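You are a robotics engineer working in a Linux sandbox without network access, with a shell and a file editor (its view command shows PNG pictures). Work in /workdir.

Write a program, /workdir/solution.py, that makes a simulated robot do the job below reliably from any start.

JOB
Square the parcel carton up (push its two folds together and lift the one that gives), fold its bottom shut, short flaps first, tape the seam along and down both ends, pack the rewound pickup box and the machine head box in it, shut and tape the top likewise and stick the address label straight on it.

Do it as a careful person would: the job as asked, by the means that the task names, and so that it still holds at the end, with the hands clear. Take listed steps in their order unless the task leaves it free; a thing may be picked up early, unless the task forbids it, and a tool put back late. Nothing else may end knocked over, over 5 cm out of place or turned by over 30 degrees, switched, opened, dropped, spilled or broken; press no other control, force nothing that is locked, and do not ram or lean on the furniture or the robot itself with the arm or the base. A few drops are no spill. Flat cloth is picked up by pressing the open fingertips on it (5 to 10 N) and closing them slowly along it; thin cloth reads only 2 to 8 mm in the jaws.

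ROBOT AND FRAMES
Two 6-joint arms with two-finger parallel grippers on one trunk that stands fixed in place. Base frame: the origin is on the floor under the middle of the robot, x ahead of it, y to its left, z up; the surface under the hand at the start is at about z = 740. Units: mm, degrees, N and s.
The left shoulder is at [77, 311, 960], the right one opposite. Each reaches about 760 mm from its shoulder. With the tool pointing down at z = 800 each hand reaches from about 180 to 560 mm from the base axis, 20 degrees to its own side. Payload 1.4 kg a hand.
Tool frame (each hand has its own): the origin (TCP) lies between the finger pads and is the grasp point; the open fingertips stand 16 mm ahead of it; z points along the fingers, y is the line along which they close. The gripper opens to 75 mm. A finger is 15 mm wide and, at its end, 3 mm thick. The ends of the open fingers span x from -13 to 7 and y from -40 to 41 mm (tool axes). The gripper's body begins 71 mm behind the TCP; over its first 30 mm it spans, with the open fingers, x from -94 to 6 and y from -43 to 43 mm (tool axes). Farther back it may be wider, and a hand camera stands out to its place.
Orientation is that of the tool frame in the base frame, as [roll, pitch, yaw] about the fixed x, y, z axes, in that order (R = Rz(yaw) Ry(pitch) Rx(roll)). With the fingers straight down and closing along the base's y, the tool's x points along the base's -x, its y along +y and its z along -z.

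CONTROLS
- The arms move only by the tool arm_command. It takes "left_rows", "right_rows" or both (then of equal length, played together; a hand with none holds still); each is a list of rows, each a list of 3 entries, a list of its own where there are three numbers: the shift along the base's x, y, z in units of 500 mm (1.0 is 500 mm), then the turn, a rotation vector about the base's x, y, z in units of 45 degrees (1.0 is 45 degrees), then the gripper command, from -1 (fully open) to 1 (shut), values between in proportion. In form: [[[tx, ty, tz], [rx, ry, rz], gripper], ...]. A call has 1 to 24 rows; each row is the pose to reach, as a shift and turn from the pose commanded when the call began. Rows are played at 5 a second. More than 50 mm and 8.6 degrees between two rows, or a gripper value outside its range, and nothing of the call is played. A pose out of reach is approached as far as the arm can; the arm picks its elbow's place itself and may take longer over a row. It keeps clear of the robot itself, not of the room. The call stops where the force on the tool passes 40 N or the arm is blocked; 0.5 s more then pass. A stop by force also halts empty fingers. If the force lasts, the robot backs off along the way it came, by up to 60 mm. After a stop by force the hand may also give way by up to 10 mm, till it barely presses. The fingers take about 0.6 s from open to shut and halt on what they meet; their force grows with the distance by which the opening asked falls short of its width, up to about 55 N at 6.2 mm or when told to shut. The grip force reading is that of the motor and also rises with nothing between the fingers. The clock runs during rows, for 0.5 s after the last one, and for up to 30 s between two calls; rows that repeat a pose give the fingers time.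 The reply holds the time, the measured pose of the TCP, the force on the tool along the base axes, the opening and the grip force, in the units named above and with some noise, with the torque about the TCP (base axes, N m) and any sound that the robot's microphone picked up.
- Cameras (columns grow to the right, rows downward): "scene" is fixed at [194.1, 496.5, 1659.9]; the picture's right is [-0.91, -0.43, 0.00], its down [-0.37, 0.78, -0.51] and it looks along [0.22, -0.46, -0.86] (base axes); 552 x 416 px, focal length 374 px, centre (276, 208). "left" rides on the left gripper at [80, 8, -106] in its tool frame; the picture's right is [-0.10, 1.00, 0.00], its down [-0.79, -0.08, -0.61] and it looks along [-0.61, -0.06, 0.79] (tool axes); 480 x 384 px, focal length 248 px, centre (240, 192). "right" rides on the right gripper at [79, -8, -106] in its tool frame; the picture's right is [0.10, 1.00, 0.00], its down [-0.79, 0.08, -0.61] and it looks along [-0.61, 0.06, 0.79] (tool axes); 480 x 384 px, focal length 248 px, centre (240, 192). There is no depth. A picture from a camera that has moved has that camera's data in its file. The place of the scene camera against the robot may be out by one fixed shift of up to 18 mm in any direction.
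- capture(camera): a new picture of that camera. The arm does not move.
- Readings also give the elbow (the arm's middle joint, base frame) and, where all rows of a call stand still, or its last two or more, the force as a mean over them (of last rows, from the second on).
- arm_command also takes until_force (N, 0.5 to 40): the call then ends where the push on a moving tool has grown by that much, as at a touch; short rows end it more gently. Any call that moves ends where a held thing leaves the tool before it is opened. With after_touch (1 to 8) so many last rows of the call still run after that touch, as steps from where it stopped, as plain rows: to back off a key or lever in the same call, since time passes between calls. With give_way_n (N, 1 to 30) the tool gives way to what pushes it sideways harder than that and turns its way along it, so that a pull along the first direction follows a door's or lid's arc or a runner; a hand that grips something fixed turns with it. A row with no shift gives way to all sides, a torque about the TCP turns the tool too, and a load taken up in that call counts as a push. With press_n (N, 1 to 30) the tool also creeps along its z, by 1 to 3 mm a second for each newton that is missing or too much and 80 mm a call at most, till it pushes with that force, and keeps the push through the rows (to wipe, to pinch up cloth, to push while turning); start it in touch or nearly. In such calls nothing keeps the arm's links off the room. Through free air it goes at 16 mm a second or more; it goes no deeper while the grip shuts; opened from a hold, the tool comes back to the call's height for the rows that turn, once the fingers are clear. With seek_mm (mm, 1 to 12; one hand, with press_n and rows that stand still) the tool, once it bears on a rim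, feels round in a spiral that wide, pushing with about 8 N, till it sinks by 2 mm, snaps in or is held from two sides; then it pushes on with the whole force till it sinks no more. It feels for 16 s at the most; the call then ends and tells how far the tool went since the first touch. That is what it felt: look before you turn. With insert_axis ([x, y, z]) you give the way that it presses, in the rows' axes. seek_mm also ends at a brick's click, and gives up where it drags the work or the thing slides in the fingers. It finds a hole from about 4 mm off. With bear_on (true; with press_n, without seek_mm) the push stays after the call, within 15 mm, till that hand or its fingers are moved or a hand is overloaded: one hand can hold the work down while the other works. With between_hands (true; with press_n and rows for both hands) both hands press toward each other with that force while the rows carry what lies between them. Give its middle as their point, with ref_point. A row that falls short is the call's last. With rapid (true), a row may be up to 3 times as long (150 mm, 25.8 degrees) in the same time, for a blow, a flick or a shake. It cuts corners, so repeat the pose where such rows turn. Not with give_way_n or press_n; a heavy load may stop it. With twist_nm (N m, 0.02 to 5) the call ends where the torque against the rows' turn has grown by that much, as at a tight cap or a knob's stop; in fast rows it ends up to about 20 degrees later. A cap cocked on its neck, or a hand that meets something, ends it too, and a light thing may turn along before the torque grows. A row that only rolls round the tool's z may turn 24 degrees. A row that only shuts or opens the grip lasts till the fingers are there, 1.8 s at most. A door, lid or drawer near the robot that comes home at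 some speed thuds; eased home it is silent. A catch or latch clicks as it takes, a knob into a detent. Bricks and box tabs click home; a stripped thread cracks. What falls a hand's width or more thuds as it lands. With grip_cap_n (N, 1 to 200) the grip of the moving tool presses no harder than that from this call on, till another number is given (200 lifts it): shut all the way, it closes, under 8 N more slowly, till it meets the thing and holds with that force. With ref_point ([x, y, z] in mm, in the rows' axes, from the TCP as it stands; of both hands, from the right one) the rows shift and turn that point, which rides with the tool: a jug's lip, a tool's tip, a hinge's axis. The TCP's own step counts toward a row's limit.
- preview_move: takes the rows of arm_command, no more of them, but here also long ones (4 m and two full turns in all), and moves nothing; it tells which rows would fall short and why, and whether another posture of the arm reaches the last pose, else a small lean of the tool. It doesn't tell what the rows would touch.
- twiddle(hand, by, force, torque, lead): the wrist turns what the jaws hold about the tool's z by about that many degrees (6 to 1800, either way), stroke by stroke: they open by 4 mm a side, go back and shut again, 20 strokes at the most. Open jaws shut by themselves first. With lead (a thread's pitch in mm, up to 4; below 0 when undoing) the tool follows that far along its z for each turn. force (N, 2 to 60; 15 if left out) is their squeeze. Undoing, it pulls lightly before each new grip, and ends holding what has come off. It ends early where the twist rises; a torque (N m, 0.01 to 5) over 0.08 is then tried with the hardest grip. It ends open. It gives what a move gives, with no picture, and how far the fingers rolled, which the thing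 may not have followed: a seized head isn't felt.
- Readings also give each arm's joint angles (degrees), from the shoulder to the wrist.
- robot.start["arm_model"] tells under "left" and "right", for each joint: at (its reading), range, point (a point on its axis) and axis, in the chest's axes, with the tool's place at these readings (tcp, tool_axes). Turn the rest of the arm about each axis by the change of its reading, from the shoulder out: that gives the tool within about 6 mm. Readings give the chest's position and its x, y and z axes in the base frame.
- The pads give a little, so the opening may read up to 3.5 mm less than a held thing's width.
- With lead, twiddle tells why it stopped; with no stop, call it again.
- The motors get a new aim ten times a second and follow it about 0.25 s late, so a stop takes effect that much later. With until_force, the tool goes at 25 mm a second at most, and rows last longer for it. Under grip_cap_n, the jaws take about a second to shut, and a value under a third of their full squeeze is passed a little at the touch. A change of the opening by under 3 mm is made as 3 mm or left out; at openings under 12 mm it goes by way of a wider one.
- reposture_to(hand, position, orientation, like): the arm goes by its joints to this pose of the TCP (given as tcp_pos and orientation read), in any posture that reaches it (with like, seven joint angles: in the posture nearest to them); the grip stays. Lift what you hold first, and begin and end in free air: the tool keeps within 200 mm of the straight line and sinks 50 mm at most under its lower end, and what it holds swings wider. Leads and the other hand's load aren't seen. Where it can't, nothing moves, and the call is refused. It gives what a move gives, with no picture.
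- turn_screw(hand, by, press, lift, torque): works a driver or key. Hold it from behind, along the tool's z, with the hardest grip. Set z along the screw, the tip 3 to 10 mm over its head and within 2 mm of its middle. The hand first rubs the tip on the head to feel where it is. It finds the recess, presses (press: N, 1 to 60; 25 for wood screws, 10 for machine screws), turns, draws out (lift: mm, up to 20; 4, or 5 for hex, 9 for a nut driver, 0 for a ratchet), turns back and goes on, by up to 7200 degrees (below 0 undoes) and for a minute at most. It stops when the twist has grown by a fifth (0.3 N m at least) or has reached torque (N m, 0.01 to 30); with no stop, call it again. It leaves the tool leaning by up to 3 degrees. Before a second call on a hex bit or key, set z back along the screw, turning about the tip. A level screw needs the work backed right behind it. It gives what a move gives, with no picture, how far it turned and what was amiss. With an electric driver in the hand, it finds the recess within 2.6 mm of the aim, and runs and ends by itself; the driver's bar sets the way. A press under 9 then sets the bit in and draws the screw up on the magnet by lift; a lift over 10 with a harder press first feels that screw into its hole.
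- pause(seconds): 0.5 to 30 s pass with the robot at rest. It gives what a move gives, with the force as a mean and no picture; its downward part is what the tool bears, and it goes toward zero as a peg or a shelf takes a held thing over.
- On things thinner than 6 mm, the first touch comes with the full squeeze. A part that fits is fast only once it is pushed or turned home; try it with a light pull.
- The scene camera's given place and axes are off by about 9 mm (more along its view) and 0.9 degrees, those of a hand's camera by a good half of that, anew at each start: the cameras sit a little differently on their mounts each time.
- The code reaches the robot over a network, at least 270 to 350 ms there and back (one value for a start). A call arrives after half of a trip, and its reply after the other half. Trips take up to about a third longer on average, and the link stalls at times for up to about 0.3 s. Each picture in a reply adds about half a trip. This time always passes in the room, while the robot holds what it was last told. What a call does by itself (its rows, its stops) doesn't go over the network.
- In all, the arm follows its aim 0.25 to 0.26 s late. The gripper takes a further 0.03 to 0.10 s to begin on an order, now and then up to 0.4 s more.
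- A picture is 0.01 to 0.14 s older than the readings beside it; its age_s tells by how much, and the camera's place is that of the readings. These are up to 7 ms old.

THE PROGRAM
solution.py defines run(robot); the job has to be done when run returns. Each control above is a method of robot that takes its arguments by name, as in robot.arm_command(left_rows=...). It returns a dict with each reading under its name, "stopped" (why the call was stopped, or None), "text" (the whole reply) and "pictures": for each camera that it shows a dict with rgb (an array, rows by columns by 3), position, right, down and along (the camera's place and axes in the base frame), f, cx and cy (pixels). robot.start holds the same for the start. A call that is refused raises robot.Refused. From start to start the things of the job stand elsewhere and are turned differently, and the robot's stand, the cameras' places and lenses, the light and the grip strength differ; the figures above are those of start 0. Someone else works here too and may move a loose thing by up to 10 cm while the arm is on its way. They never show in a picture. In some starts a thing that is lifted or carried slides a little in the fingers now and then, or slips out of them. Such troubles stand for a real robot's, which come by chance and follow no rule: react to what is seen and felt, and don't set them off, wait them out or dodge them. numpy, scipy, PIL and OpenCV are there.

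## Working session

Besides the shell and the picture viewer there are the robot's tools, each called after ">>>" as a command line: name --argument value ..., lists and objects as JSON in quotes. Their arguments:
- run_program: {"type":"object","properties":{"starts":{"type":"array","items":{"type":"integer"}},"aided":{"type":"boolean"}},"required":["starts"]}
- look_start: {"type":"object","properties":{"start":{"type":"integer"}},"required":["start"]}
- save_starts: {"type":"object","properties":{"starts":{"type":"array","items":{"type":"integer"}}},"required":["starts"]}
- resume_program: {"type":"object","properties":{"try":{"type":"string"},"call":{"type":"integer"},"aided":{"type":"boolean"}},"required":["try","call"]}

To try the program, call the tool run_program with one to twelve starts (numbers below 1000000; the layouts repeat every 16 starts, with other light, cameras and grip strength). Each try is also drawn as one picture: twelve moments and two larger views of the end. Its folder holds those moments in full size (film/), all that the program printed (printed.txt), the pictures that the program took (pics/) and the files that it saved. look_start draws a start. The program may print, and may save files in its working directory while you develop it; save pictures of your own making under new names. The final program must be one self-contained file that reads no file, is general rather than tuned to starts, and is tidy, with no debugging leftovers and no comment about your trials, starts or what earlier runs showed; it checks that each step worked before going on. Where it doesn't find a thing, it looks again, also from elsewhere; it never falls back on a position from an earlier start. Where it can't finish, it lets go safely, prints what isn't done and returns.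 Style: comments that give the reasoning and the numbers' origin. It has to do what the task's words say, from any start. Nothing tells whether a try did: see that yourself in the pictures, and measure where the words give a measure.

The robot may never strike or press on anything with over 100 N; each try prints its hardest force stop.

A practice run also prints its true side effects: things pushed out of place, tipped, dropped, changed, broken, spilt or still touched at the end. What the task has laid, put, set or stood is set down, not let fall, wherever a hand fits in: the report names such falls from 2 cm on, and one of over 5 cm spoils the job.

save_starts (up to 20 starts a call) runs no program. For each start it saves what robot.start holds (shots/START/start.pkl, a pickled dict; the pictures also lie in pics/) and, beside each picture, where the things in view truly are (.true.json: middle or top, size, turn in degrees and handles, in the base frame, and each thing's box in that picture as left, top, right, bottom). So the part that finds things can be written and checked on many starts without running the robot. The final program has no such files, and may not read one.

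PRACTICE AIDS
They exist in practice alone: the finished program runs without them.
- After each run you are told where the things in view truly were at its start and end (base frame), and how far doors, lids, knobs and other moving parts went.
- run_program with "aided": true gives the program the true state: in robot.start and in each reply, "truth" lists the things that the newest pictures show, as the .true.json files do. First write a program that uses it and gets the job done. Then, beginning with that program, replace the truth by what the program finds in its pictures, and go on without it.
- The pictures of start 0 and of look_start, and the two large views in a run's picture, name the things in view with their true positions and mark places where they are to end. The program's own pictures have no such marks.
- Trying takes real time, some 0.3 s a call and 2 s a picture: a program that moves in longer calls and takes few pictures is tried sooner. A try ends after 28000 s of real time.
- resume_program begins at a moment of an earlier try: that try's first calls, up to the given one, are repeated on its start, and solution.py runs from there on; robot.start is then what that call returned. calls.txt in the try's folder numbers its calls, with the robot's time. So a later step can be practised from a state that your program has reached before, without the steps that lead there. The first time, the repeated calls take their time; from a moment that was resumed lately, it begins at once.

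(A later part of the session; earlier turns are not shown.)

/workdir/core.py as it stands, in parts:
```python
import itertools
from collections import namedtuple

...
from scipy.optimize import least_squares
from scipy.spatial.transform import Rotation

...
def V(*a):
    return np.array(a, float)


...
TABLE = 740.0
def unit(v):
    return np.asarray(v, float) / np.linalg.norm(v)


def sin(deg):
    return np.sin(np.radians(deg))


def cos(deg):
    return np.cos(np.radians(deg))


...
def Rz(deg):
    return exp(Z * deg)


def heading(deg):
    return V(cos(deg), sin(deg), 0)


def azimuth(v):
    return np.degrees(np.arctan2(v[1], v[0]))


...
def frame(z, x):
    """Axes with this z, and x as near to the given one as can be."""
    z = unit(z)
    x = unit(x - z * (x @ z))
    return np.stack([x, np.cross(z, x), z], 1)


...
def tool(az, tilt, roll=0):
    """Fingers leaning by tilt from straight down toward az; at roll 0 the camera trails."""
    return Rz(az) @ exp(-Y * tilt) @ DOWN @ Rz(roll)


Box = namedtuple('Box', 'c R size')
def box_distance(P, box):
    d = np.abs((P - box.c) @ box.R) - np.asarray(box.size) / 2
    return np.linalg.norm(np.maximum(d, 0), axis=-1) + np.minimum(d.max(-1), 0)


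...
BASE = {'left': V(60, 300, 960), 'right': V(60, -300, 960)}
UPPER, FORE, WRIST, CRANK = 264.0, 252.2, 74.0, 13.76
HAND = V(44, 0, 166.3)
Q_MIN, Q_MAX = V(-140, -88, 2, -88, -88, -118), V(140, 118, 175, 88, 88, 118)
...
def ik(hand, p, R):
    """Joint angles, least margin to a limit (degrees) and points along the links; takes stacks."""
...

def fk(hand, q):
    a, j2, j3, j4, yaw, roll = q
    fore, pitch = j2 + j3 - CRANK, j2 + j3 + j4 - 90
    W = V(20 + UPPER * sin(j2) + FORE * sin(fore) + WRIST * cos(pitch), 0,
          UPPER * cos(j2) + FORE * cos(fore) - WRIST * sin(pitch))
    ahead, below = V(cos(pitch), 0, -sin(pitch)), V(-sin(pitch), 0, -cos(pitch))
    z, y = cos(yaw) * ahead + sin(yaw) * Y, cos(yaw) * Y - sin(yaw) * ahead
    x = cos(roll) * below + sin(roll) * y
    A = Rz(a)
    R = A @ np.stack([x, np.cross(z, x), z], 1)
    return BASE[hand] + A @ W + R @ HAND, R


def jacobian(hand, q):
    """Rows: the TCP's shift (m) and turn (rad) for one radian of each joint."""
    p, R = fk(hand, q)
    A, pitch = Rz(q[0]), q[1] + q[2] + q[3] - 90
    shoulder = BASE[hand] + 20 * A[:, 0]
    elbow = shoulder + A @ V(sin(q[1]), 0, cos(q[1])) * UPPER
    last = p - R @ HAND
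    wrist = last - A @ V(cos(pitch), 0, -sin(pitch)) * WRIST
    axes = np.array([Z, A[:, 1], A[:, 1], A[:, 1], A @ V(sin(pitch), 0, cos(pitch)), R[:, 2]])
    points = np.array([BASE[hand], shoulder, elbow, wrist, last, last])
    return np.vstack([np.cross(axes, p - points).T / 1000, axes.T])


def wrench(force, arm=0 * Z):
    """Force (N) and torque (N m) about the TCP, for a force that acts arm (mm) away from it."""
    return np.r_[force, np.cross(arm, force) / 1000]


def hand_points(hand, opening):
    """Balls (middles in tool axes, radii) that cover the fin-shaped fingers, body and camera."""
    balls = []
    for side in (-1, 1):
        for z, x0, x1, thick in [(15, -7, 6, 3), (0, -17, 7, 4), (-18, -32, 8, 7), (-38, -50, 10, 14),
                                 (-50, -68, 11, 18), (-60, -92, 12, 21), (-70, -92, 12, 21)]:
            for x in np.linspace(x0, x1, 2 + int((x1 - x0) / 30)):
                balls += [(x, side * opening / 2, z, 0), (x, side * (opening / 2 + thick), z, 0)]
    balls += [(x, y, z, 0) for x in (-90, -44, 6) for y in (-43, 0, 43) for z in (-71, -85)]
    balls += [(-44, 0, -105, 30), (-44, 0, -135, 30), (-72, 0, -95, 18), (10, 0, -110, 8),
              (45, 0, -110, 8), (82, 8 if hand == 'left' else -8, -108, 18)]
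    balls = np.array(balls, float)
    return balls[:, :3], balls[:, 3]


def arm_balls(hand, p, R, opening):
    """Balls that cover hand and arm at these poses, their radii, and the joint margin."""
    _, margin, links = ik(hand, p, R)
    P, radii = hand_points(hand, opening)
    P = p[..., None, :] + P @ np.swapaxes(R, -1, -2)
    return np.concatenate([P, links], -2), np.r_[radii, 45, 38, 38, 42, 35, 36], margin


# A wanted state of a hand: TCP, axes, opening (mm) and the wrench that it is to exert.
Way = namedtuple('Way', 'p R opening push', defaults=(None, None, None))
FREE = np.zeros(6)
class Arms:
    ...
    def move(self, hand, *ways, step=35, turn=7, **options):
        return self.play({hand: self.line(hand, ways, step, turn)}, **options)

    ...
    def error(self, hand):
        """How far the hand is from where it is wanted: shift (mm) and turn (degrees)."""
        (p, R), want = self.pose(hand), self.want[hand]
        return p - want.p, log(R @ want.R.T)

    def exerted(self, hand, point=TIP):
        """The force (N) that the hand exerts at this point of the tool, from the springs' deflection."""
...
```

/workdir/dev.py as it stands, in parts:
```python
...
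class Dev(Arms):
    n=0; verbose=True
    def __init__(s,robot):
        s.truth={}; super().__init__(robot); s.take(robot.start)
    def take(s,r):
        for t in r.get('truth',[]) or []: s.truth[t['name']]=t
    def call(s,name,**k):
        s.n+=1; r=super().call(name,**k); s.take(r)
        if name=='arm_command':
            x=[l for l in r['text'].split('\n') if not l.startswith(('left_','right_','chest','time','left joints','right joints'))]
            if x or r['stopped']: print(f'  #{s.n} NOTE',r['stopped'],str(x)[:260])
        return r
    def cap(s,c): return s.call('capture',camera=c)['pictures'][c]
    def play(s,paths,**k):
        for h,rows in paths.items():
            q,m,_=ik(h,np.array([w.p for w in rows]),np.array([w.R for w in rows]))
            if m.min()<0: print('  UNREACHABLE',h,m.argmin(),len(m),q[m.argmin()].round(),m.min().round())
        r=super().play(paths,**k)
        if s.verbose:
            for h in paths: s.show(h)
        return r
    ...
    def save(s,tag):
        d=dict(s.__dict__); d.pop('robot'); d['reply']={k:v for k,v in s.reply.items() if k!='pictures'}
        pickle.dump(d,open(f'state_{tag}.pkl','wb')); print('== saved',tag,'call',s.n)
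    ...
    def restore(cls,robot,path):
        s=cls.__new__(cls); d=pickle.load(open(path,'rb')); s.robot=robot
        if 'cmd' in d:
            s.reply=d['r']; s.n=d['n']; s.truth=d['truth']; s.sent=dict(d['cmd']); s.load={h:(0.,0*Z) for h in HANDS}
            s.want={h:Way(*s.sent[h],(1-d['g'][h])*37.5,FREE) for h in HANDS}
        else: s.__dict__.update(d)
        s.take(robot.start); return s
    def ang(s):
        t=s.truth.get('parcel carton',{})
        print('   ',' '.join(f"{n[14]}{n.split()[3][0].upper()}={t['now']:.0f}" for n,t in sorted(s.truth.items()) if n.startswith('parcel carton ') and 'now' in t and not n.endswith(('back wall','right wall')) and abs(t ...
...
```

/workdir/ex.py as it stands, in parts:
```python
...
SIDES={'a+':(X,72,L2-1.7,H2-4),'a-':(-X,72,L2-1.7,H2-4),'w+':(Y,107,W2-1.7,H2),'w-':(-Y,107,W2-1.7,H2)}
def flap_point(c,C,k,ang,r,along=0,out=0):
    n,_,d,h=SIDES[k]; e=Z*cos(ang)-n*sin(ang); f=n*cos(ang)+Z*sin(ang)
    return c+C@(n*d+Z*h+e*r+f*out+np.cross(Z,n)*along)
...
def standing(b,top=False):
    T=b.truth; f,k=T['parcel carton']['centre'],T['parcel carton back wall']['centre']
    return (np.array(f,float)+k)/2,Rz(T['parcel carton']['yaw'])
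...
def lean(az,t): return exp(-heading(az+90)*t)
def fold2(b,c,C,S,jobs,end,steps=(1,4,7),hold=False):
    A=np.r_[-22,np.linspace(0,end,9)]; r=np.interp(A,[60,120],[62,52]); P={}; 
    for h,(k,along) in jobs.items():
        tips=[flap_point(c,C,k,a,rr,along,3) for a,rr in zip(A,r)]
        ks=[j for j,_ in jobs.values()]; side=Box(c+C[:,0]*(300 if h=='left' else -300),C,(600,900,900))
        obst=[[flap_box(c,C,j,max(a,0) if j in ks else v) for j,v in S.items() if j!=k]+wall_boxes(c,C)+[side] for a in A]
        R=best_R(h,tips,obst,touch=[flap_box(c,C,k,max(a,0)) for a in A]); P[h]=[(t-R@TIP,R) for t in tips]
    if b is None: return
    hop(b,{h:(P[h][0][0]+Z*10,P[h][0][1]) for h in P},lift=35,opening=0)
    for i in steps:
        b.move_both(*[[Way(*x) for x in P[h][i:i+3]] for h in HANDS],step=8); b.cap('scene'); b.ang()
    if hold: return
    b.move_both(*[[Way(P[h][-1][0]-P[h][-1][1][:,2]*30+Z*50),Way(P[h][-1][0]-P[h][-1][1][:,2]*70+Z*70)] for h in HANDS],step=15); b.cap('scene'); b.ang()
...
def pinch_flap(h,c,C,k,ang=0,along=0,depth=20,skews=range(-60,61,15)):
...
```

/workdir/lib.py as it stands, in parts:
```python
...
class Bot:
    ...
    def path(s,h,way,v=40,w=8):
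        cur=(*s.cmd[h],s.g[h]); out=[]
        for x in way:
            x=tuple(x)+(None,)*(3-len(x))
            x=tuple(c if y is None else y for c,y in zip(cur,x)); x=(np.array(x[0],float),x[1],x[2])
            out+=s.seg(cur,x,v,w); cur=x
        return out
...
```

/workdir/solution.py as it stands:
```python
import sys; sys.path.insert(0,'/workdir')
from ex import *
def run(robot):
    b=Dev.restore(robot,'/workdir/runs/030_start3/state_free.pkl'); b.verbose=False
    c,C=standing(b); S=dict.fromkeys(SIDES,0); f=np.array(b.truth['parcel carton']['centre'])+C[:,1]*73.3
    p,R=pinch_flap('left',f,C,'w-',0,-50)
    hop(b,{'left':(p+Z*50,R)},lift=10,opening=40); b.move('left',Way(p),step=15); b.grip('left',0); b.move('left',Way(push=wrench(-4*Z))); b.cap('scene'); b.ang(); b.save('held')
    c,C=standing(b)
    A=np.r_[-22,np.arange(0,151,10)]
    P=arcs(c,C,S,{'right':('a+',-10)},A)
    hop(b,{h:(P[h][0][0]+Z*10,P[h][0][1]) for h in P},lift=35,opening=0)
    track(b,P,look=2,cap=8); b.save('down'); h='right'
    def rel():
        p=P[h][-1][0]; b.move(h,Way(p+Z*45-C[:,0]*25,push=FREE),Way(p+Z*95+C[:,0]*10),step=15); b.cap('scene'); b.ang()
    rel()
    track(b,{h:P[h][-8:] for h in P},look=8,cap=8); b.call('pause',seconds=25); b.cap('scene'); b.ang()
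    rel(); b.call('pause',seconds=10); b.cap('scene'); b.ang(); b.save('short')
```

View /workdir/v/a.png

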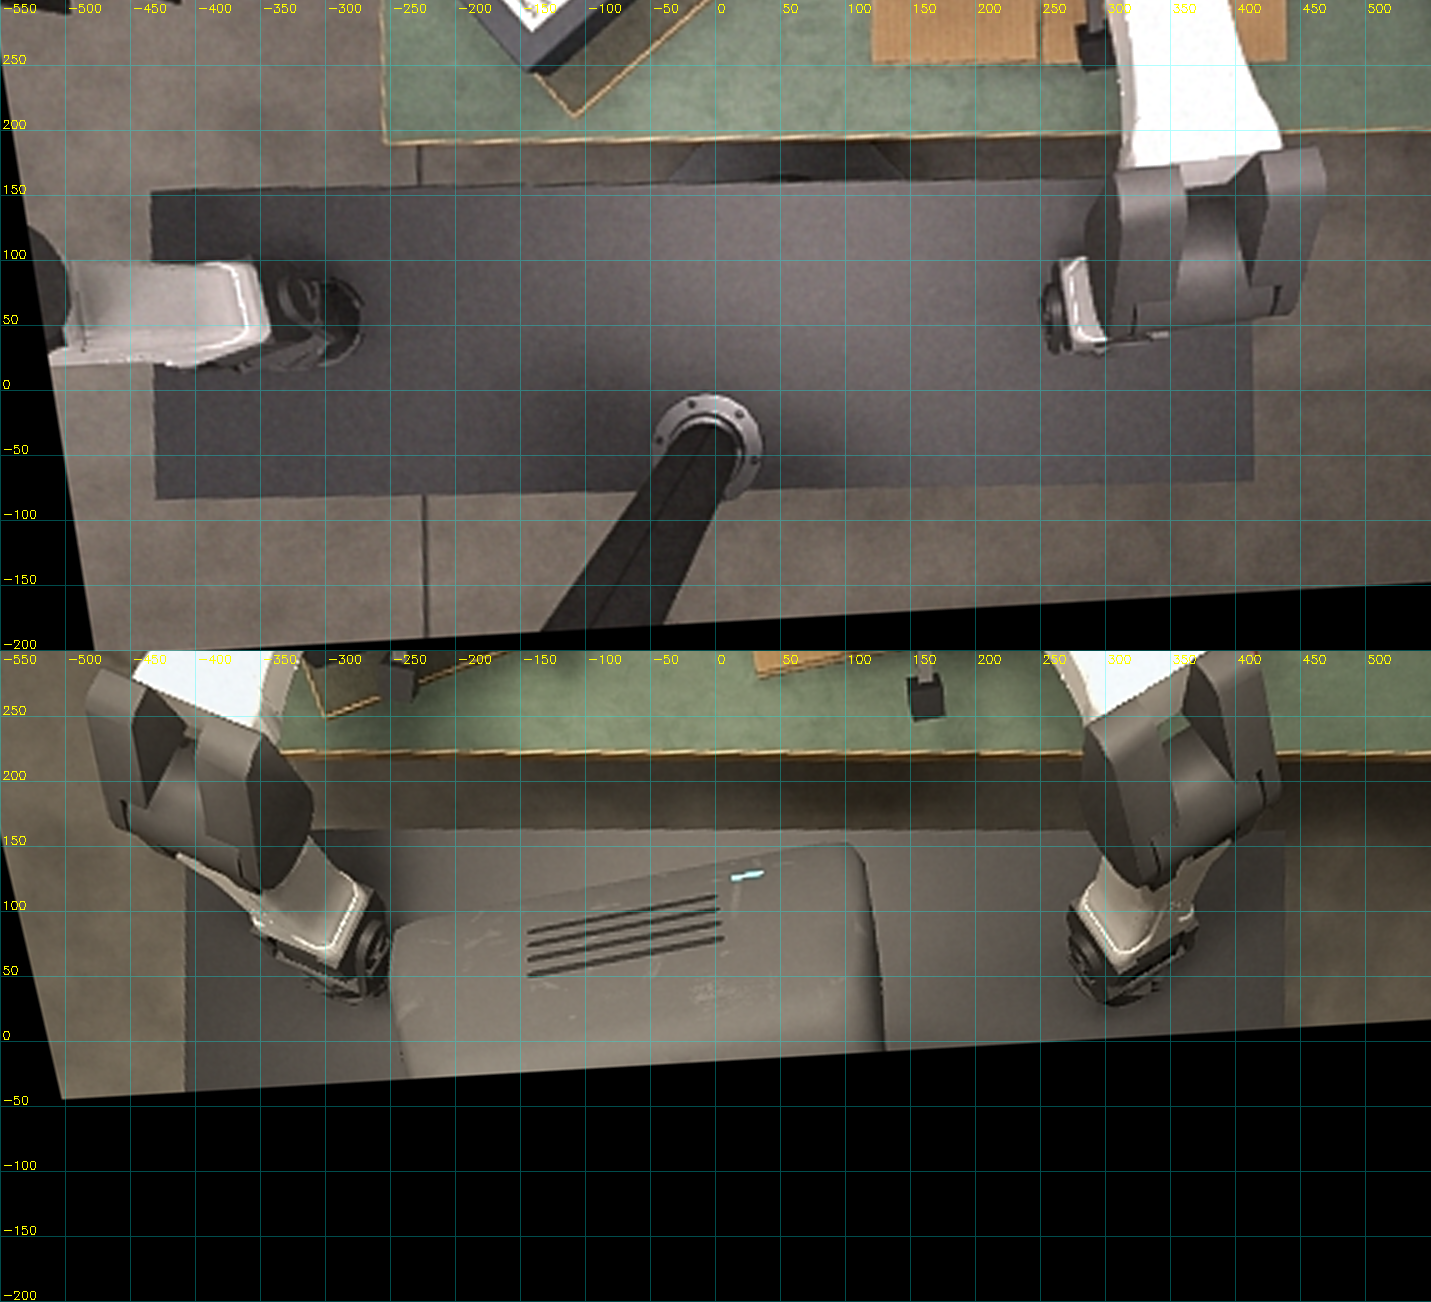

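```bash
cd /workdir; python - <<'E'
s=open('core.py').read()
a=s.index('def fk('); b=s.index('def jacobian(')
s=s[:a]+'''def fk(hand, q):
    """TCP and axes at these joint angles; takes stacks."""
    a, j2, j3, j4, yaw, roll = np.moveaxis(q, -1, 0)[..., None]
    fore, pitch = j2 + j3 - CRANK, j2 + j3 + j4 - 90
    out, side = cos(a) * X + sin(a) * Y, cos(a) * Y - sin(a) * X
    ahead, below = cos(pitch) * out - sin(pitch) * Z, -sin(pitch) * out - cos(pitch) * Z
    last = (BASE[hand] + out * (20 + UPPER * sin(j2) + FORE * sin(fore))
            + Z * (UPPER * cos(j2) + FORE * cos(fore)) + WRIST * ahead)
    z, y = cos(yaw) * ahead + sin(yaw) * side, cos(yaw) * side - sin(yaw) * ahead
    x = cos(roll) * below + sin(roll) * y
    R = np.stack([x, np.cross(z, x), z], -1)
    return last + R @ HAND, R


'''+s[b:]
s=s.replace("Way = namedtuple('Way', 'p R opening push', defaults=(None, None, None))","Way = namedtuple('Way', 'p R opening push', defaults=(None,) * 4)")
s=s.replace("def hand_points(hand, opening):","@functools.lru_cache(None)\ndef hand_points(hand, opening):").replace("import itertools\n","import functools\nimport itertools\n")
s=s.replace("from scipy.spatial.transform","from scipy.sparse.csgraph import dijkstra\nfrom scipy.spatial.transform")
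s=s.replace('''# A wanted state of a hand''','''# The robot's own platform and mast, measured in the scene camera's pictures.
BODY = [Box(V(40, 0, 873), np.eye(3), (240, 840, 40)), Box(V(-40, 0, 1300), np.eye(3), (70, 70, 850))]


def clearance(P, radii, boxes):
    """Least distance of each set of balls from the table and the boxes."""
    d = (P[..., 2] - radii).min(-1) - TABLE
    for box in boxes:
        d = np.minimum(d, (box_distance(P, box) - radii).min(-1))
    return d


def arm_boxes(hand, p, R, opening):
    """The arm as an obstacle for the other one."""
    links = ik(hand, p, R)[2]
    boxes = [Box(p + R @ V(*c), R, size) for c, size in
             [((-5, 0, -4), (26, opening + 12, 40)), ((-21, 0, -34), (62, opening + 28, 22)),
              ((-41, 0, -58), (104, opening + 42, 28)), ((-44, 0, -85), (100, 86, 30)),
              ((-44, 0, -135), (64, 64, 70)), ((50, 0, -108), (100, 44, 36))]]
    for a, b in (BASE[hand], links[0]), (links[0], links[3]), (links[3], links[4]), (links[4], links[5]):
        boxes.append(Box((a + b) / 2, frame(b - a, V(.3, .5, .8)), (76, 76, np.linalg.norm(b - a) + 60)))
    return boxes


def find_route(hand, start, goal, opening, boxes, held=None, wanted=25):
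    """Joint angles along a free way between two postures, or None. A roadmap is searched, and
    only the legs of the shortest way are checked. Near its ends the way may be as tight as they are."""
    def room(q):
        p, R = fk(hand, q)
        P, radii, margin = arm_balls(hand, p, R, opening)
        if held is not None:
            P = np.concatenate([P, p[:, None] + held[0] @ np.swapaxes(R, 1, 2)], 1)
            radii = np.r_[radii, held[1]]
        return np.where(margin > min(3, tightest), clearance(P, radii, boxes), -99), p

    def leg(a, b):
        return a + (b - a) * np.linspace(0, 1, 2 + int(np.abs(b - a) @ lever / 22))[:, None]

    def free(q):
        d, p = room(q)
        near = [e - 2 + .25 * np.linalg.norm(p - at, axis=1) for e, at in zip(ends, places)]
        return d >= np.minimum(wanted, np.minimum(*near))

    lever = V(8, 8, 7, 4, 3, 2)  # about the mm that the hand moves for a degree of each joint
    tightest = min(ik(hand, *fk(hand, q))[1] for q in (start, goal)) - 1
    ends, places = room(np.array([start, goal]))
    random = np.random.default_rng(0)
    for count in 0, 120, 500:
        nodes = [start, goal]
        for q in start, goal:
            p, R = fk(hand, q)
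            for back, up in itertools.product((0, 40, 90), (0, 40, 90, 160)):
                nodes.append(ik(hand, p - R[:, 2] * back + Z * up, R)[0])
        t = random.random((count, 1))
        around = start + (goal - start) * t + random.normal(size=(count, 6)) * V(18, 18, 22, 22, 20, 25)
        nodes = np.vstack([nodes, around + V(0, -12, -5, 0, 0, 0)])
        keep = free(nodes) & (nodes > Q_MIN).all(1) & (nodes < Q_MAX).all(1)
        keep[:2] = True
        nodes = nodes[keep]
        cost = np.linalg.norm((nodes[:, None] - nodes) * lever, axis=2) + 40
        checked = set()
        for _ in range(40 + count):
            length, before = dijkstra(cost, indices=0, return_predecessors=True)
            if not np.isfinite(length[1]):
                break
            route = [1]
            while route[0]:
                route.insert(0, before[route[0]])
            for i, j in zip(route, route[1:]):
                if (i, j) not in checked and not free(leg(nodes[i], nodes[j])).all():
                    cost[i, j] = cost[j, i] = 0
                    break
                checked.add((i, j))
            else:
                return np.vstack([leg(nodes[i], nodes[j])[1:] for i, j in zip(route, route[1:])])
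    return None


# A wanted state of a hand''')
open('core.py','w').write(s)
E
cat >> dev.py <<'E'
OTHER={'left':'right','right':'left'}
def tbox(t,grow=0): return Box(np.array(t['centre'],float),Rz(t['yaw']),np.array(t['size'])+grow)
def leaflet_box(c,yaw):
    n=heading(yaw+90); s=unit(n*96+Z*265); return Box(V(c[0],c[1],872)-n*48+n*20,frame(s,heading(yaw)),(420,44,282))
def room(b,skip=()):
    B=list(BODY)
    for n,t in b.truth.items():
        if n in('red tape gun','olive work board','label feeder','rewound pickup box','machine head box') and n not in skip: B.append(tbox(t))
    t=b.truth.get('carton leaflet',{'centre':[738,-174],'yaw':-94}); B.append(leaflet_box(t['centre'],t['yaw']))
    return B
def other(b,h):
    o=OTHER[h]; return arm_boxes(o,*b.want[o][:2],b.want[o].opening)
def go(b,h,p,R,opening=None,boxes=(),held=None,skip=(),slow=1):
    w=b.want[h]; op=w.opening if opening is None else opening
    Q=find_route(h,ik(h,w.p,w.R)[0],ik(h,p,R)[0],max(op,w.opening),room(b,skip)+list(boxes)+other(b,h),held)
    if Q is None: raise RuntimeError('no route')
    Q=np.vstack([Q[:-1][::2//slow],Q[-1:]])
    return b.play({h:[Way(a,c,op,FREE) for a,c in zip(*fk(h,Q))]})
E
sed -i "s/hop(b,{'left':(p+Z\*50,R)},lift=10,opening=40)/CB=[Box(c,C,(230,160,253))]; go(b,'left',p+Z*50,R,40,CB)/; s/hop(b,{h:(P\[h\]\[0\]\[0\]+Z\*10,P\[h\]\[0\]\[1\]) for h in P},lift=35,opening=0)/go(b,'right',*P['right'][0],0,CB)/" solution.py
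python - <<'E'
import sys; sys.path.insert(0,'/workdir')
from ex import *
import time
q=V(10,20,90,30,10,40); p,R=fk('left',q); print(ik('left',p,R)[0])
class Rb: start={}
b=Dev.restore(Rb,'/workdir/runs/030_start3/state_free.pkl')
c,C=standing(b); f=np.array(b.truth['parcel carton']['centre'])+C[:,1]*73.3
p,R=pinch_flap('left',f,C,'w-',0,-50)
t=time.time(); w=b.want['left']
Q=find_route('left',ik('left',w.p,w.R)[0],ik('left',p+Z*50,R)[0],40,room(b)+[Box(c,C,(230,160,253))]+other(b,'left'))
print(time.time()-t, fk('left',Q)[0][::3].round())
E
```

```text
[10. 20. 90. 30. 10. 40.]
left pinch (np.float64(17.297498749832926), 30, 1)
0.25750160217285156 [[ 394.  124.  891.]
 [ 397.  128.  913.]
 [ 399.  133.  936.]
 [ 398.  137.  959.]
 [ 396.  142.  982.]
 [ 392.  147. 1006.]
 [ 391.  129. 1008.]
 [ 389.  111. 1010.]
 [ 386.   93. 1013.]
 [ 382.   74. 1016.]
 [ 378.   55. 1019.]
 [ 372.   36. 1023.]
 [ 365.   17. 1028.]
 [ 356.   -3. 1033.]
 [ 346.  -23. 1038.]
 [ 335.  -42. 1044.]
 [ 323.  -61. 1050.]
 [ 309.  -80. 1057.]
 [ 309.  -92. 1037.]]
```

>>> resume_program --try "030_start3" --call 68 --aided true

```text
start 3: the program ran to its end; ended at 255 s after 72 calls; force stops 0; side effects: parcel front bottom is still touched; parcel right bottom is still touched; picture: runs/033_start3/film.png
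truly, at the start (base frame, mm): parcel carton middle [375.0, -42.0, 742.0], turned -99.0 degrees; rewound pickup box middle [441.0, 300.0, 772.0], turned 10.0 degrees; parcel carton inside top [331.0, -35.0, 818.0], turned -99.0 degrees; machine head box middle [458.0, 211.0, 769.0], turned 10.0 degrees; address label middle [602.0, 283.0, 827.0], turned -80.0 degrees; parcel carton front bottom flap middle [288.0, -28.0, 742.0], turned to 0.0 degrees (shut 90.0, open 0.0); parcel carton left bottom flap middle [297.0, 6.0, 748.0], turned to 0.0 degrees (shut 90.0, open 0.0); parcel carton left wall middle [381.0, -7.0, 748.0], turned to 2.0 degrees (shut 90.0, open 0.0); parcel carton back bottom flap middle [264.0, -176.0, 751.0], turned to 0.0 degrees (shut 90.0, open 0.0); parcel carton back wall middle [352.0, -190.0, 751.0], turned to 178.0 degrees (shut 90.0, open 0.0); parcel carton front top flap middle [463.0, -56.0, 742.0], turned to 0.0 degrees (shut 90.0, open 0.0); parcel carton left top flap middle [465.0, -20.0, 748.0], turned to 0.0 degrees (shut 90.0, open 0.0); parcel carton back top flap middle [439.0, -204.0, 751.0], turned to 0.0 degrees (shut 90.0, open 0.0); olive work board middle [536.0, 271.0, 746.0], turned -80.0 degrees; label feeder middle [628.0, 288.0, 789.0], turned -80.0 degrees; red tape gun middle [434.0, -450.0, 769.0], turned -22.0 degrees
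truly, at the end (base frame, mm): parcel carton middle [313.0, -149.0, 866.0], turned -89.0 degrees; rewound pickup box middle [441.0, 300.0, 772.0], turned 10.0 degrees; machine head box middle [458.0, 211.0, 769.0], turned 10.0 degrees; address label middle [602.0, 283.0, 827.0], turned -80.0 degrees; parcel carton right bottom flap middle [389.0, -236.0, 949.0], turned to 21.7 degrees (shut 90.0, open 0.0); parcel carton front bottom flap middle [313.0, -149.0, 955.0], turned to -0.8 degrees (shut 90.0, open 0.0); parcel carton left bottom flap middle [387.0, -26.0, 951.0], turned to -0.2 degrees (shut 90.0, open 0.0); parcel carton right wall middle [392.0, -249.0, 866.0], turned to 97.4 degrees (shut 90.0, open 0.0); parcel carton left wall middle [387.0, -26.0, 866.0], turned to 97.4 degrees (shut 90.0, open 0.0); parcel carton back bottom flap middle [466.0, -126.0, 955.0], turned to -1.6 degrees (shut 90.0, open 0.0); parcel carton back wall middle [465.0, -126.0, 866.0], turned to 82.6 degrees (shut 90.0, open 0.0); parcel carton front top flap middle [313.0, -149.0, 778.0], turned to 0.5 degrees (shut 90.0, open 0.0); parcel carton left top flap middle [387.0, -26.0, 782.0], turned to 0.6 degrees (shut 90.0, open 0.0); parcel carton right top flap middle [391.0, -250.0, 782.0], turned to -0.3 degrees (shut 90.0, open 0.0); parcel carton back top flap middle [465.0, -126.0, 778.0], turned to 0.5 degrees (shut 90.0, open 0.0); red tape gun middle [434.0, -450.0, 769.0], turned -22.0 degrees
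truly, parts that move: parcel carton front bottom flap turns from 90 (shut) to 0 (open) degrees: 0 at the start, -0.9 to 0.7 on the way, -0.8 at the end; parcel carton left bottom flap turns from 90 (shut) to 0 (open) degrees: 0 at the start, -0.3 to 0 on the way, -0.2 at the end; parcel carton left wall turns from 90 (shut) to 0 (open) degrees: 2 at the start, 2 to 97.6 on the way, 97.4 at the end; parcel carton back bottom flap turns from 90 (shut) to 0 (open) degrees: 0 at the start, -1.6 to 0 on the way, -1.6 at the end; parcel carton back wall turns from 90 (shut) to 0 (open) degrees: 178 at the start, 82.4 to 178 on the way, 82.6 at the end; parcel carton front top flap turns from 90 (shut) to 0 (open) degrees: 0 at the start, 0 to 1 on the way, 0.5 at the end; parcel carton left top flap turns from 90 (shut) to 0 (open) degrees: 0 at the start, 0 to 0.7 on the way, 0.6 at the end; parcel carton back top flap turns from 90 (shut) to 0 (open) degrees: 0 at the start, 0 to 0.5 on the way, 0.5 at the end
ach, approached as far as the arm can: row 1 (row 1: the arm would meet the other arm; short by 5.0 mm and 2.0 degrees)']
  #108 NOTE None ['right hand out of reach, approached as far as the arm can: row 1 (row 1: the arm would meet the other arm; short by 5.0 mm and 2.0 degrees)']
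15 r e[0. 0. 0.] F[-0.6  0.  -4.8]    lW=98 rB=24 [313, -149, 866] -89.0 90
  #111 NOTE None ['right hand out of reach, approached as far as the arm can: row 1 (row 1: the arm would meet the other arm; short by 6.0 mm and 2.0 degrees)']
16 r e[0. 0. 0.] F[ 0.2  0.3 -4.1]    lW=98 rB=24 [313, -149, 866] -89.0 90
== saved down call 113
  #114 NOTE None ['right hand out of reach, approached as far as the arm can: row 2 (row 2: the arm would meet the other arm; short by 15.0 mm and 2.0 degrees)']
    lW=98 rB=24 [313, -149, 866] -89.0 90
  #117 NOTE None ['right hand out of reach, approached as far as the arm can: row 1 (row 1: the arm would meet the other arm; short by 4.0 mm and 2.0 degrees)']
  #119 NOTE None ['right hand out of reach, approached as far as the arm can: row 2 (row 2: the arm would meet the other arm; short by 10.0 mm and 1.0 degrees)']
  #121 NOTE None ['right hand out of reach, approached as far as the arm can: row 2 (row 2: the arm would meet the other arm; short by 11.0 mm and 1.0 degrees)']
  #123 NOTE None ['right hand out of reach, approached as far as the arm can: row 1 (row 1: the arm would meet the other arm; short by 3.0 mm and 2.0 degrees)']
  #125 NOTE None ['right hand out of reach, approached as far as the arm can: row 1 (row 1: the arm would meet the other arm; short by 3.0 mm and 2.0 degrees)']
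  #127 NOTE None ['right hand out of reach, approached as far as the arm can: row 1 (row 1: the arm would meet the other arm; short by 4.0 mm and 2.0 degrees)']
  #129 NOTE None ['right hand out of reach, approached as far as the arm can: row 1 (row 1: the arm would meet the other arm; short by 4.0 mm and 2.0 degrees)']
  #131 NOTE None ['right hand out of reach, approached as far as the arm can: row 2 (row 2: the arm would meet the other arm; short by 10.0 mm and 0.0 degrees)']
7 r e[0. 0. 0.] F[ 0.2 -0.7 -5.8]    lW=98 rB=22 [313, -149, 866] -89.0 90
    lW=98 rB=22 [313, -149, 866] -89.0 90
  #136 NOTE None ['right hand out of reach, approached as far as the arm can: row 1 (row 1: the arm would meet the other arm; short by 6.0 mm and 2.0 degrees)']
    lW=98 rB=22 [313, -149, 866] -89.0 90
    lW=97 rB=22 [313, -149, 866] -89.0 90
== saved short call 140
```

```bash
cd /workdir
python - <<'E'
s=open('/workdir/dev.py').read()
s=s.replace("        if s.verbose:\n","        if r and s.strict: raise RuntimeError(r)\n        if s.verbose:\n").replace("n=0; verbose=True","n=0; verbose=True; strict=True")
open('/workdir/dev.py','w').write(s)
E
cat >> ex.py <<'E'
def say(b,h,tag=''):
    b.cap('scene'); print(tag,f"e{b.error(h)[0]} F{b.exerted(h)}",end=''); b.ang()
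def cam(b,h,c,C,k,R,CB,th0=0,end=92,along=0,P=4):
    n=C@SIDES[k][0]; fin=R@V(-26,0,-11); corner=R@V(-7,0,16)
    W=lambda th,r,pt,F:Way(flap_point(c,C,k,th,r,along,2)-pt,R,0,wrench(-F*Z,pt))
    w=W(th0,76,fin,0); go(b,h,w.p+Z*25,R,0,CB); b.move(h,w,W(th0+4,76,fin,P*.6),*[W(t,76,fin,P) for t in np.linspace(th0+10,max(30,th0+15),3)],step=8); say(b,h,'30')
    b.move(h,*[W(t,76,fin,P) for t in (38,46,55)],step=8); say(b,h,'55')
    b.move(h,*[W(t,45,corner,P+1.5) for t in np.linspace(66,end,3)],step=8); say(b,h,'90')
    b.move(h,Way(b.want[h].p+Z*45+n*12,push=FREE),Way(b.want[h].p+Z*80+n*12),step=15); say(b,h,'up')
def deep(b,h,c,C,k,R,th0,end,wait=0,r=62,along=0):
    n=C@SIDES[k][0]; pt=R@V(5,0,16)
    W=lambda th,F:Way(flap_point(c,C,k,th,r,along,2)-pt,R,0,wrench(-F*Z+n*max(0,th-110)/15,pt))
    b.move(h,Way(W(th0,0).p+Z*20,R,0,FREE),W(th0,0),*[W(t,3.5) for t in np.linspace(th0+5,90,4)],step=8); say(b,h,'90')
    for lo,hi in((100,120),(128,end)):
        b.move(h,*[W(t,4.5) for t in np.linspace(lo,hi,3)],step=8); say(b,h,hi)
    if wait: b.call('pause',seconds=wait); say(b,h,'wait')
    b.move(h,*[W(t,0) for t in np.linspace(end-10,th0-5,6)],Way(W(th0,0).p+Z*35),step=12); say(b,h,'up')
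E
cat > solution.py <<'E'
import sys; sys.path.insert(0,'/workdir')
from ex import *
def run(robot):
    b=Dev.restore(robot,'/workdir/runs/030_start3/state_free.pkl'); b.verbose=False; h='right'
    c,C=standing(b); yaw=azimuth(C[:,0]); CB=[Box(c,C,(230,160,253))]
    R=lean(0,8)@tool(yaw+180,-15)
    cam(b,h,c,C,'a+',R,CB); b.save('one')
    c,C=standing(b); R=tool(yaw+180,0); th=b.truth['parcel carton right bottom flap']['now']
    deep(b,h,c,C,'a+',R,th,150)
    c,C=standing(b); th=b.truth['parcel carton right bottom flap']['now']
    deep(b,h,c,C,'a+',R,th,150,20); b.call('pause',seconds=10); say(b,h); b.save('two')
E
python - <<'E'
import sys; sys.path.insert(0,'/workdir')
from ex import *
c,C=V(388,-143,866),Rz(-88)
R=lean(0,8)@tool(92,-15)
for t in(0,55): print(ik('right',flap_point(c,C,'a+',t,76)-R@V(-26,0,-11)+Z*25,R)[0])
for R in(tool(-88,-15),tool(-70,-20),lean(0,12)@tool(-70,-20)):
  for t in(0,55): print(ik('right',flap_point(c,C,'a-',t,76)-R@V(-26,0,-11)+Z*25,R)[0])
E
```

```text
[ 19.   11.2  89.8  75.9 -16.9 -72.5]
[ 28.7  17.3  89.5  73.1 -17.2 -62.2]
[ 32.5  23.8  73.   75.5  12.9 121.4]
[ 23.9  17.6  88.8  67.9  13.9 112.6]
[ 29.8  28.8  66.9  80.8  19.7 100.4]
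[21.4 23.1 82.5 73.9 20.  91.5]
[ 32.   19.   80.8  66.   13.3 101.7]
[23.2 13.6 95.  59.4 15.3 92.8]
```

>>> resume_program --try "030_start3" --call 68 --aided true

```text
start 3: the program ran to its end; ended at 199 s after 29 calls; force stops 0; side effects: none; picture: runs/034_start3/film.png
truly, at the start (base frame, mm): parcel carton middle [375.0, -42.0, 742.0], turned -99.0 degrees; rewound pickup box middle [441.0, 300.0, 772.0], turned 10.0 degrees; parcel carton inside top [331.0, -35.0, 818.0], turned -99.0 degrees; machine head box middle [458.0, 211.0, 769.0], turned 10.0 degrees; address label middle [602.0, 283.0, 827.0], turned -80.0 degrees; parcel carton front bottom flap middle [288.0, -28.0, 742.0], turned to 0.0 degrees (shut 90.0, open 0.0); parcel carton left bottom flap middle [297.0, 6.0, 748.0], turned to 0.0 degrees (shut 90.0, open 0.0); parcel carton left wall middle [381.0, -7.0, 748.0], turned to 2.0 degrees (shut 90.0, open 0.0); parcel carton back bottom flap middle [264.0, -176.0, 751.0], turned to 0.0 degrees (shut 90.0, open 0.0); parcel carton back wall middle [352.0, -190.0, 751.0], turned to 178.0 degrees (shut 90.0, open 0.0); parcel carton front top flap middle [463.0, -56.0, 742.0], turned to 0.0 degrees (shut 90.0, open 0.0); parcel carton left top flap middle [465.0, -20.0, 748.0], turned to 0.0 degrees (shut 90.0, open 0.0); parcel carton back top flap middle [439.0, -204.0, 751.0], turned to 0.0 degrees (shut 90.0, open 0.0); olive work board middle [536.0, 271.0, 746.0], turned -80.0 degrees; label feeder middle [628.0, 288.0, 789.0], turned -80.0 degrees; red tape gun middle [434.0, -450.0, 769.0], turned -22.0 degrees
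truly, at the end (base frame, mm): parcel carton middle [311.0, -201.0, 866.0], turned -88.0 degrees; rewound pickup box middle [441.0, 300.0, 772.0], turned 10.0 degrees; parcel carton inside top [388.0, -198.0, 911.0], turned -88.0 degrees; machine head box middle [458.0, 211.0, 769.0], turned 10.0 degrees; address label middle [602.0, 283.0, 827.0], turned -80.0 degrees; parcel carton back bottom flap middle [468.0, -202.0, 955.0], turned to -4.9 degrees (shut 90.0, open 0.0); parcel carton front bottom flap middle [312.0, -201.0, 955.0], turned to 0.7 degrees (shut 90.0, open 0.0); parcel carton right bottom flap middle [392.0, -278.0, 927.0], turned to 68.6 degrees (shut 90.0, open 0.0); parcel carton left bottom flap middle [384.0, -90.0, 951.0], turned to -0.3 degrees (shut 90.0, open 0.0); parcel carton back wall middle [465.0, -202.0, 866.0], turned to 92.6 degrees (shut 90.0, open 0.0); parcel carton left wall middle [384.0, -90.0, 866.0], turned to 87.4 degrees (shut 90.0, open 0.0); parcel carton back top flap middle [464.0, -202.0, 778.0], turned to 0.6 degrees (shut 90.0, open 0.0); parcel carton front top flap middle [312.0, -201.0, 778.0], turned to 0.7 degrees (shut 90.0, open 0.0); parcel carton left top flap middle [384.0, -90.0, 782.0], turned to 0.7 degrees (shut 90.0, open 0.0); parcel carton right top flap middle [392.0, -314.0, 782.0], turned to -0.3 degrees (shut 90.0, open 0.0); olive work board middle [536.0, 271.0, 746.0], turned -80.0 degrees
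truly, parts that move: parcel carton front bottom flap turns from 90 (shut) to 0 (open) degrees: 0 at the start, 0 to 0.7 on the way, 0.7 at the end; parcel carton left bottom flap turns from 90 (shut) to 0 (open) degrees: 0 at the start, -0.3 to 0 on the way, -0.3 at the end; parcel carton left wall turns from 90 (shut) to 0 (open) degrees: 2 at the start, 2 to 87.5 on the way, 87.4 at the end; parcel carton back bottom flap turns from 90 (shut) to 0 (open) degrees: 0 at the start, -5 to 0 on the way, -4.9 at the end; parcel carton back wall turns from 90 (shut) to 0 (open) degrees: 178 at the start, 92.5 to 178 on the way, 92.6 at the end; parcel carton front top flap turns from 90 (shut) to 0 (open) degrees: 0 at the start, 0 to 0.8 on the way, 0.7 at the end; parcel carton left top flap turns from 90 (shut) to 0 (open) degrees: 0 at the start, 0 to 0.7 on the way, 0.7 at the end; parcel carton back top flap turns from 90 (shut) to 0 (open) degrees: 0 at the start, 0 to 0.6 on the way, 0.6 at the end
30 e[ 3.5 -6.9  8.9] F[-0.3  0.2 -6.2]    fT=3 lW=85 rB=24 [312, -149, 866] -88.0 90
55 e[ 3.6 -1.5  2. ] F[-0.5 -0.1 -4.1]    bB=-4 lW=85 rB=54 [312, -143, 866] -88.0 90
90 e[-2.5 -9.2  7.1] F[ 0.9  0.6 -7.7]    bB=-5 lW=85 rB=59 [312, -118, 866] -88.0 90
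up e[ 1.7 -1.6 -2.9] F[-1.   1.3  1.7]    bB=-5 lW=81 rB=30 [312, -100, 866] -88.0 90
== saved one call 77
90 e[ 2.9  3.5 -0.3] F[-0.3 -0.9 -3.2]    bB=-5 lW=87 rB=90 [321, -105, 866] -92.0 90
120 e[ 1.8  2.7 -4.3] F[-0.4 -0.8 -2.4]    bB=-5 lW=88 rB=118 [321, -105, 866] -92.0 90
150 e[-6.9 -9.5 -9. ] F[-0.  -0.6  0.2]    bB=-5 lW=87 rB=66 [313, -152, 866] -89.0 90
  UNREACHABLE right 19 20 [ 26.  22.  69.  89.   0. -66.] -1.0
up e[ 7.3  2.6 -1.3] F[-0.4  0.   0.5]    bB=-5 lW=87 rB=66 [313, -152, 866] -89.0 90
90 e[ 1.   0.1 -4.1] F[-0.3 -0.  -1.4]    bB=-5 lW=88 rB=93 [313, -153, 866] -89.0 90
120 e[-0.5  1.4 -3.1] F[ 0.1 -0.7 -3.1]    bB=-5 lW=88 rB=119 [313, -153, 866] -89.0 90
150 e[-7.  -9.3 -7. ] F[-0.1 -0.5 -0.5]    bB=-5 lW=87 rB=69 [311, -201, 866] -88.0 90
wait e[ -7.7 -10.1  -8. ] F[-0.1 -0.3  0.1]    bB=-5 lW=87 rB=69 [311, -201, 866] -88.0 90
up e[ 2.1 -0.9 -1.6] F[-0.4  0.3  1. ]    bB=-5 lW=87 rB=69 [311, -201, 866] -88.0 90
 e[ 2.4 -1.  -1.3] F[-0.4  0.3  0.8]    bB=-5 lW=87 rB=69 [311, -201, 866] -88.0 90
== saved two call 97
```

```bash
cd /workdir; python - <<'E'
s=open('ex.py').read()
s=s.replace("    b.move(h,*[W(t,45,corner,P+1.5) for t in np.linspace(66,end,3)],step=8); say(b,h,'90')\n","")
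s=s.replace("Way(b.want[h].p+Z*45+n*12,push=FREE),Way(b.want[h].p+Z*80+n*12)","W(25,76,fin,0),Way(W(25,76,fin,0).p+Z*30)")
s=s.replace("    for lo,hi in((100,120),(128,end)):","    for lo,hi in[(100,end)]*(end>100):")
s=s.replace("np.linspace(end-10,th0-5,6)],Way(W(th0,0).p+Z*35)","np.linspace(end-10,45,4)],Way(W(45,0).p+Z*40)")
open('ex.py','w').write(s)
E
cat > solution.py <<'E'
import sys; sys.path.insert(0,'/workdir')
from ex import *
def run(robot):
    b=Dev.restore(robot,'/workdir/runs/034_start3/state_two.pkl'); b.verbose=False; h='right'
    c,C=standing(b); yaw=azimuth(C[:,0]); CB=[Box(c,C,(230,160,253))]
    cam(b,h,c,C,'a-',lean(0,6)@tool(yaw+18,-20),CB)
    c,C=standing(b); th=b.truth['parcel carton left bottom flap']['now']
    deep(b,h,c,C,'a-',lean(0,6)@tool(yaw+18,-8),th,125); b.save('short')
    c,C=standing(b); yaw=azimuth(C[:,0]); CB=[Box(c,C,(230,160,253))]
    cam(b,h,c,C,'w-',tool(yaw+90,-15),CB,P=6); b.save('long')
E
```

```text
(no output)
```

>>> resume_program --try "034_start3" --call 97 --aided true

```text
start 3: the program ran to its end; ended at 241 s after 21 calls; force stops 0; side effects: parcel front bottom is still touched; picture: runs/035_start3/film.png
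truly, at the start (base frame, mm): parcel carton middle [375.0, -42.0, 742.0], turned -99.0 degrees; rewound pickup box middle [441.0, 300.0, 772.0], turned 10.0 degrees; parcel carton inside top [331.0, -35.0, 818.0], turned -99.0 degrees; machine head box middle [458.0, 211.0, 769.0], turned 10.0 degrees; address label middle [602.0, 283.0, 827.0], turned -80.0 degrees; parcel carton front bottom flap middle [288.0, -28.0, 742.0], turned to 0.0 degrees (shut 90.0, open 0.0); parcel carton left bottom flap middle [297.0, 6.0, 748.0], turned to 0.0 degrees (shut 90.0, open 0.0); parcel carton left wall middle [381.0, -7.0, 748.0], turned to 2.0 degrees (shut 90.0, open 0.0); parcel carton back bottom flap middle [264.0, -176.0, 751.0], turned to 0.0 degrees (shut 90.0, open 0.0); parcel carton back wall middle [352.0, -190.0, 751.0], turned to 178.0 degrees (shut 90.0, open 0.0); parcel carton front top flap middle [463.0, -56.0, 742.0], turned to 0.0 degrees (shut 90.0, open 0.0); parcel carton left top flap middle [465.0, -20.0, 748.0], turned to 0.0 degrees (shut 90.0, open 0.0); parcel carton back top flap middle [439.0, -204.0, 751.0], turned to 0.0 degrees (shut 90.0, open 0.0); olive work board middle [536.0, 271.0, 746.0], turned -80.0 degrees; label feeder middle [628.0, 288.0, 789.0], turned -80.0 degrees; red tape gun middle [434.0, -450.0, 769.0], turned -22.0 degrees
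truly, at the end (base frame, mm): parcel carton middle [324.0, -194.0, 866.0], turned -89.0 degrees; rewound pickup box middle [441.0, 300.0, 772.0], turned 10.0 degrees; parcel carton inside top [401.0, -193.0, 911.0], turned -89.0 degrees; machine head box middle [458.0, 211.0, 769.0], turned 10.0 degrees; address label middle [602.0, 283.0, 827.0], turned -80.0 degrees; parcel carton front bottom flap middle [328.0, -194.0, 955.0], turned to 6.4 degrees (shut 90.0, open 0.0); parcel carton left bottom flap middle [399.0, -115.0, 930.0], turned to 63.7 degrees (shut 90.0, open 0.0); parcel carton right bottom flap middle [402.0, -269.0, 927.0], turned to 68.5 degrees (shut 90.0, open 0.0); parcel carton back bottom flap middle [481.0, -190.0, 955.0], turned to -4.8 degrees (shut 90.0, open 0.0); parcel carton left wall middle [399.0, -80.0, 866.0], turned to 90.2 degrees (shut 90.0, open 0.0); parcel carton back wall middle [477.0, -190.0, 866.0], turned to 89.8 degrees (shut 90.0, open 0.0); parcel carton left top flap middle [398.0, -81.0, 781.0], turned to 0.6 degrees (shut 90.0, open 0.0); parcel carton front top flap middle [323.0, -194.0, 778.0], turned to -0.9 degrees (shut 90.0, open 0.0); olive work board middle [536.0, 271.0, 746.0], turned -80.0 degrees; parcel carton back top flap middle [474.0, -191.0, 778.0], turned to 5.4 degrees (shut 90.0, open 0.0); label feeder middle [628.0, 288.0, 789.0], turned -80.0 degrees
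truly, parts that move: parcel carton front bottom flap turns from 90 (shut) to 0 (open) degrees: 0 at the start, -0.3 to 6.6 on the way, 6.4 at the end; parcel carton left bottom flap turns from 90 (shut) to 0 (open) degrees: 0 at the start, -0.3 to 119.6 on the way, 63.7 at the end; parcel carton left wall turns from 90 (shut) to 0 (open) degrees: 2 at the start, 2 to 90.2 on the way, 90.2 at the end; parcel carton back bottom flap turns from 90 (shut) to 0 (open) degrees: 0 at the start, -5 to 0 on the way, -4.8 at the end; parcel carton back wall turns from 90 (shut) to 0 (open) degrees: 178 at the start, 89.8 to 178 on the way, 89.8 at the end; parcel carton front top flap turns from 90 (shut) to 0 (open) degrees: 0 at the start, -5.7 to 0.8 on the way, -0.9 at the end; parcel carton left top flap turns from 90 (shut) to 0 (open) degrees: 0 at the start, 0 to 0.7 on the way, 0.6 at the end; parcel carton back top flap turns from 90 (shut) to 0 (open) degrees: 0 at the start, 0 to 6.1 on the way, 5.4 at the end
30 e[ 0.5 10.4  8.7] F[ 0.1 -1.1 -5.1]    bB=-5 lB=18 lW=87 rB=68 [311, -201, 866] -88.0 90
55 e[-2.4  0.3  4.4] F[ 0.4  1.4 -5.7]    bB=-5 lB=53 lW=87 rB=68 [311, -201, 866] -88.0 90
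up e[-0.7  0.3 -0.1] F[ 0.1 -0.4 -0. ]    bB=-5 lB=25 lW=87 rB=68 [311, -201, 866] -88.0 90
90 e[-2.1 -2.2 -1.8] F[ 0.3  0.8 -3.2]    bB=-5 lB=89 lW=87 rB=68 [311, -196, 866] -88.0 90
125 e[-2.1 -3.2 -2. ] F[ 0.3  1.5 -4.4]    bB=-5 lB=120 lW=87 rB=78 [311, -196, 866] -88.0 90
up e[-0.2  0.5  0.7] F[ 0.   0.  -0.2]    bB=-5 lB=64 lW=87 rB=68 [311, -191, 866] -89.0 90
== saved short call 111
  UNREACHABLE right 19 20 [19. 17. 82. 95.  5. 17.] -7.0
  UNREACHABLE right 0 11 [19. 16. 84. 94.  5. 17.] -6.0
30 e[-8.2 17.1 29. ] F[ -3.8  -1.7 -23.3]    bB=-5 lB=64 lW=87 rB=68 [310, -192, 866] -88.0 90
  UNREACHABLE right 0 6 [17. 26. 78. 91.  4. 15.] -3.0
55 e[-14.1  17.3  46. ] F[ -5.8  -1.  -30.4]    bB=-5 bT=6 fB=7 fT=-6 lB=64 lW=90 rB=68 [319, -191, 866] -88.0 90
  UNREACHABLE right 4 5 [17. 24. 72. 98.  4. 16.] -10.0
up e[19.7 16.2 -4.1] F[ 2.5 -1.2 -3.5]    bB=-5 bT=5 fB=6 lB=64 lW=90 rB=68 [324, -194, 866] -89.0 90
== saved long call 118
```

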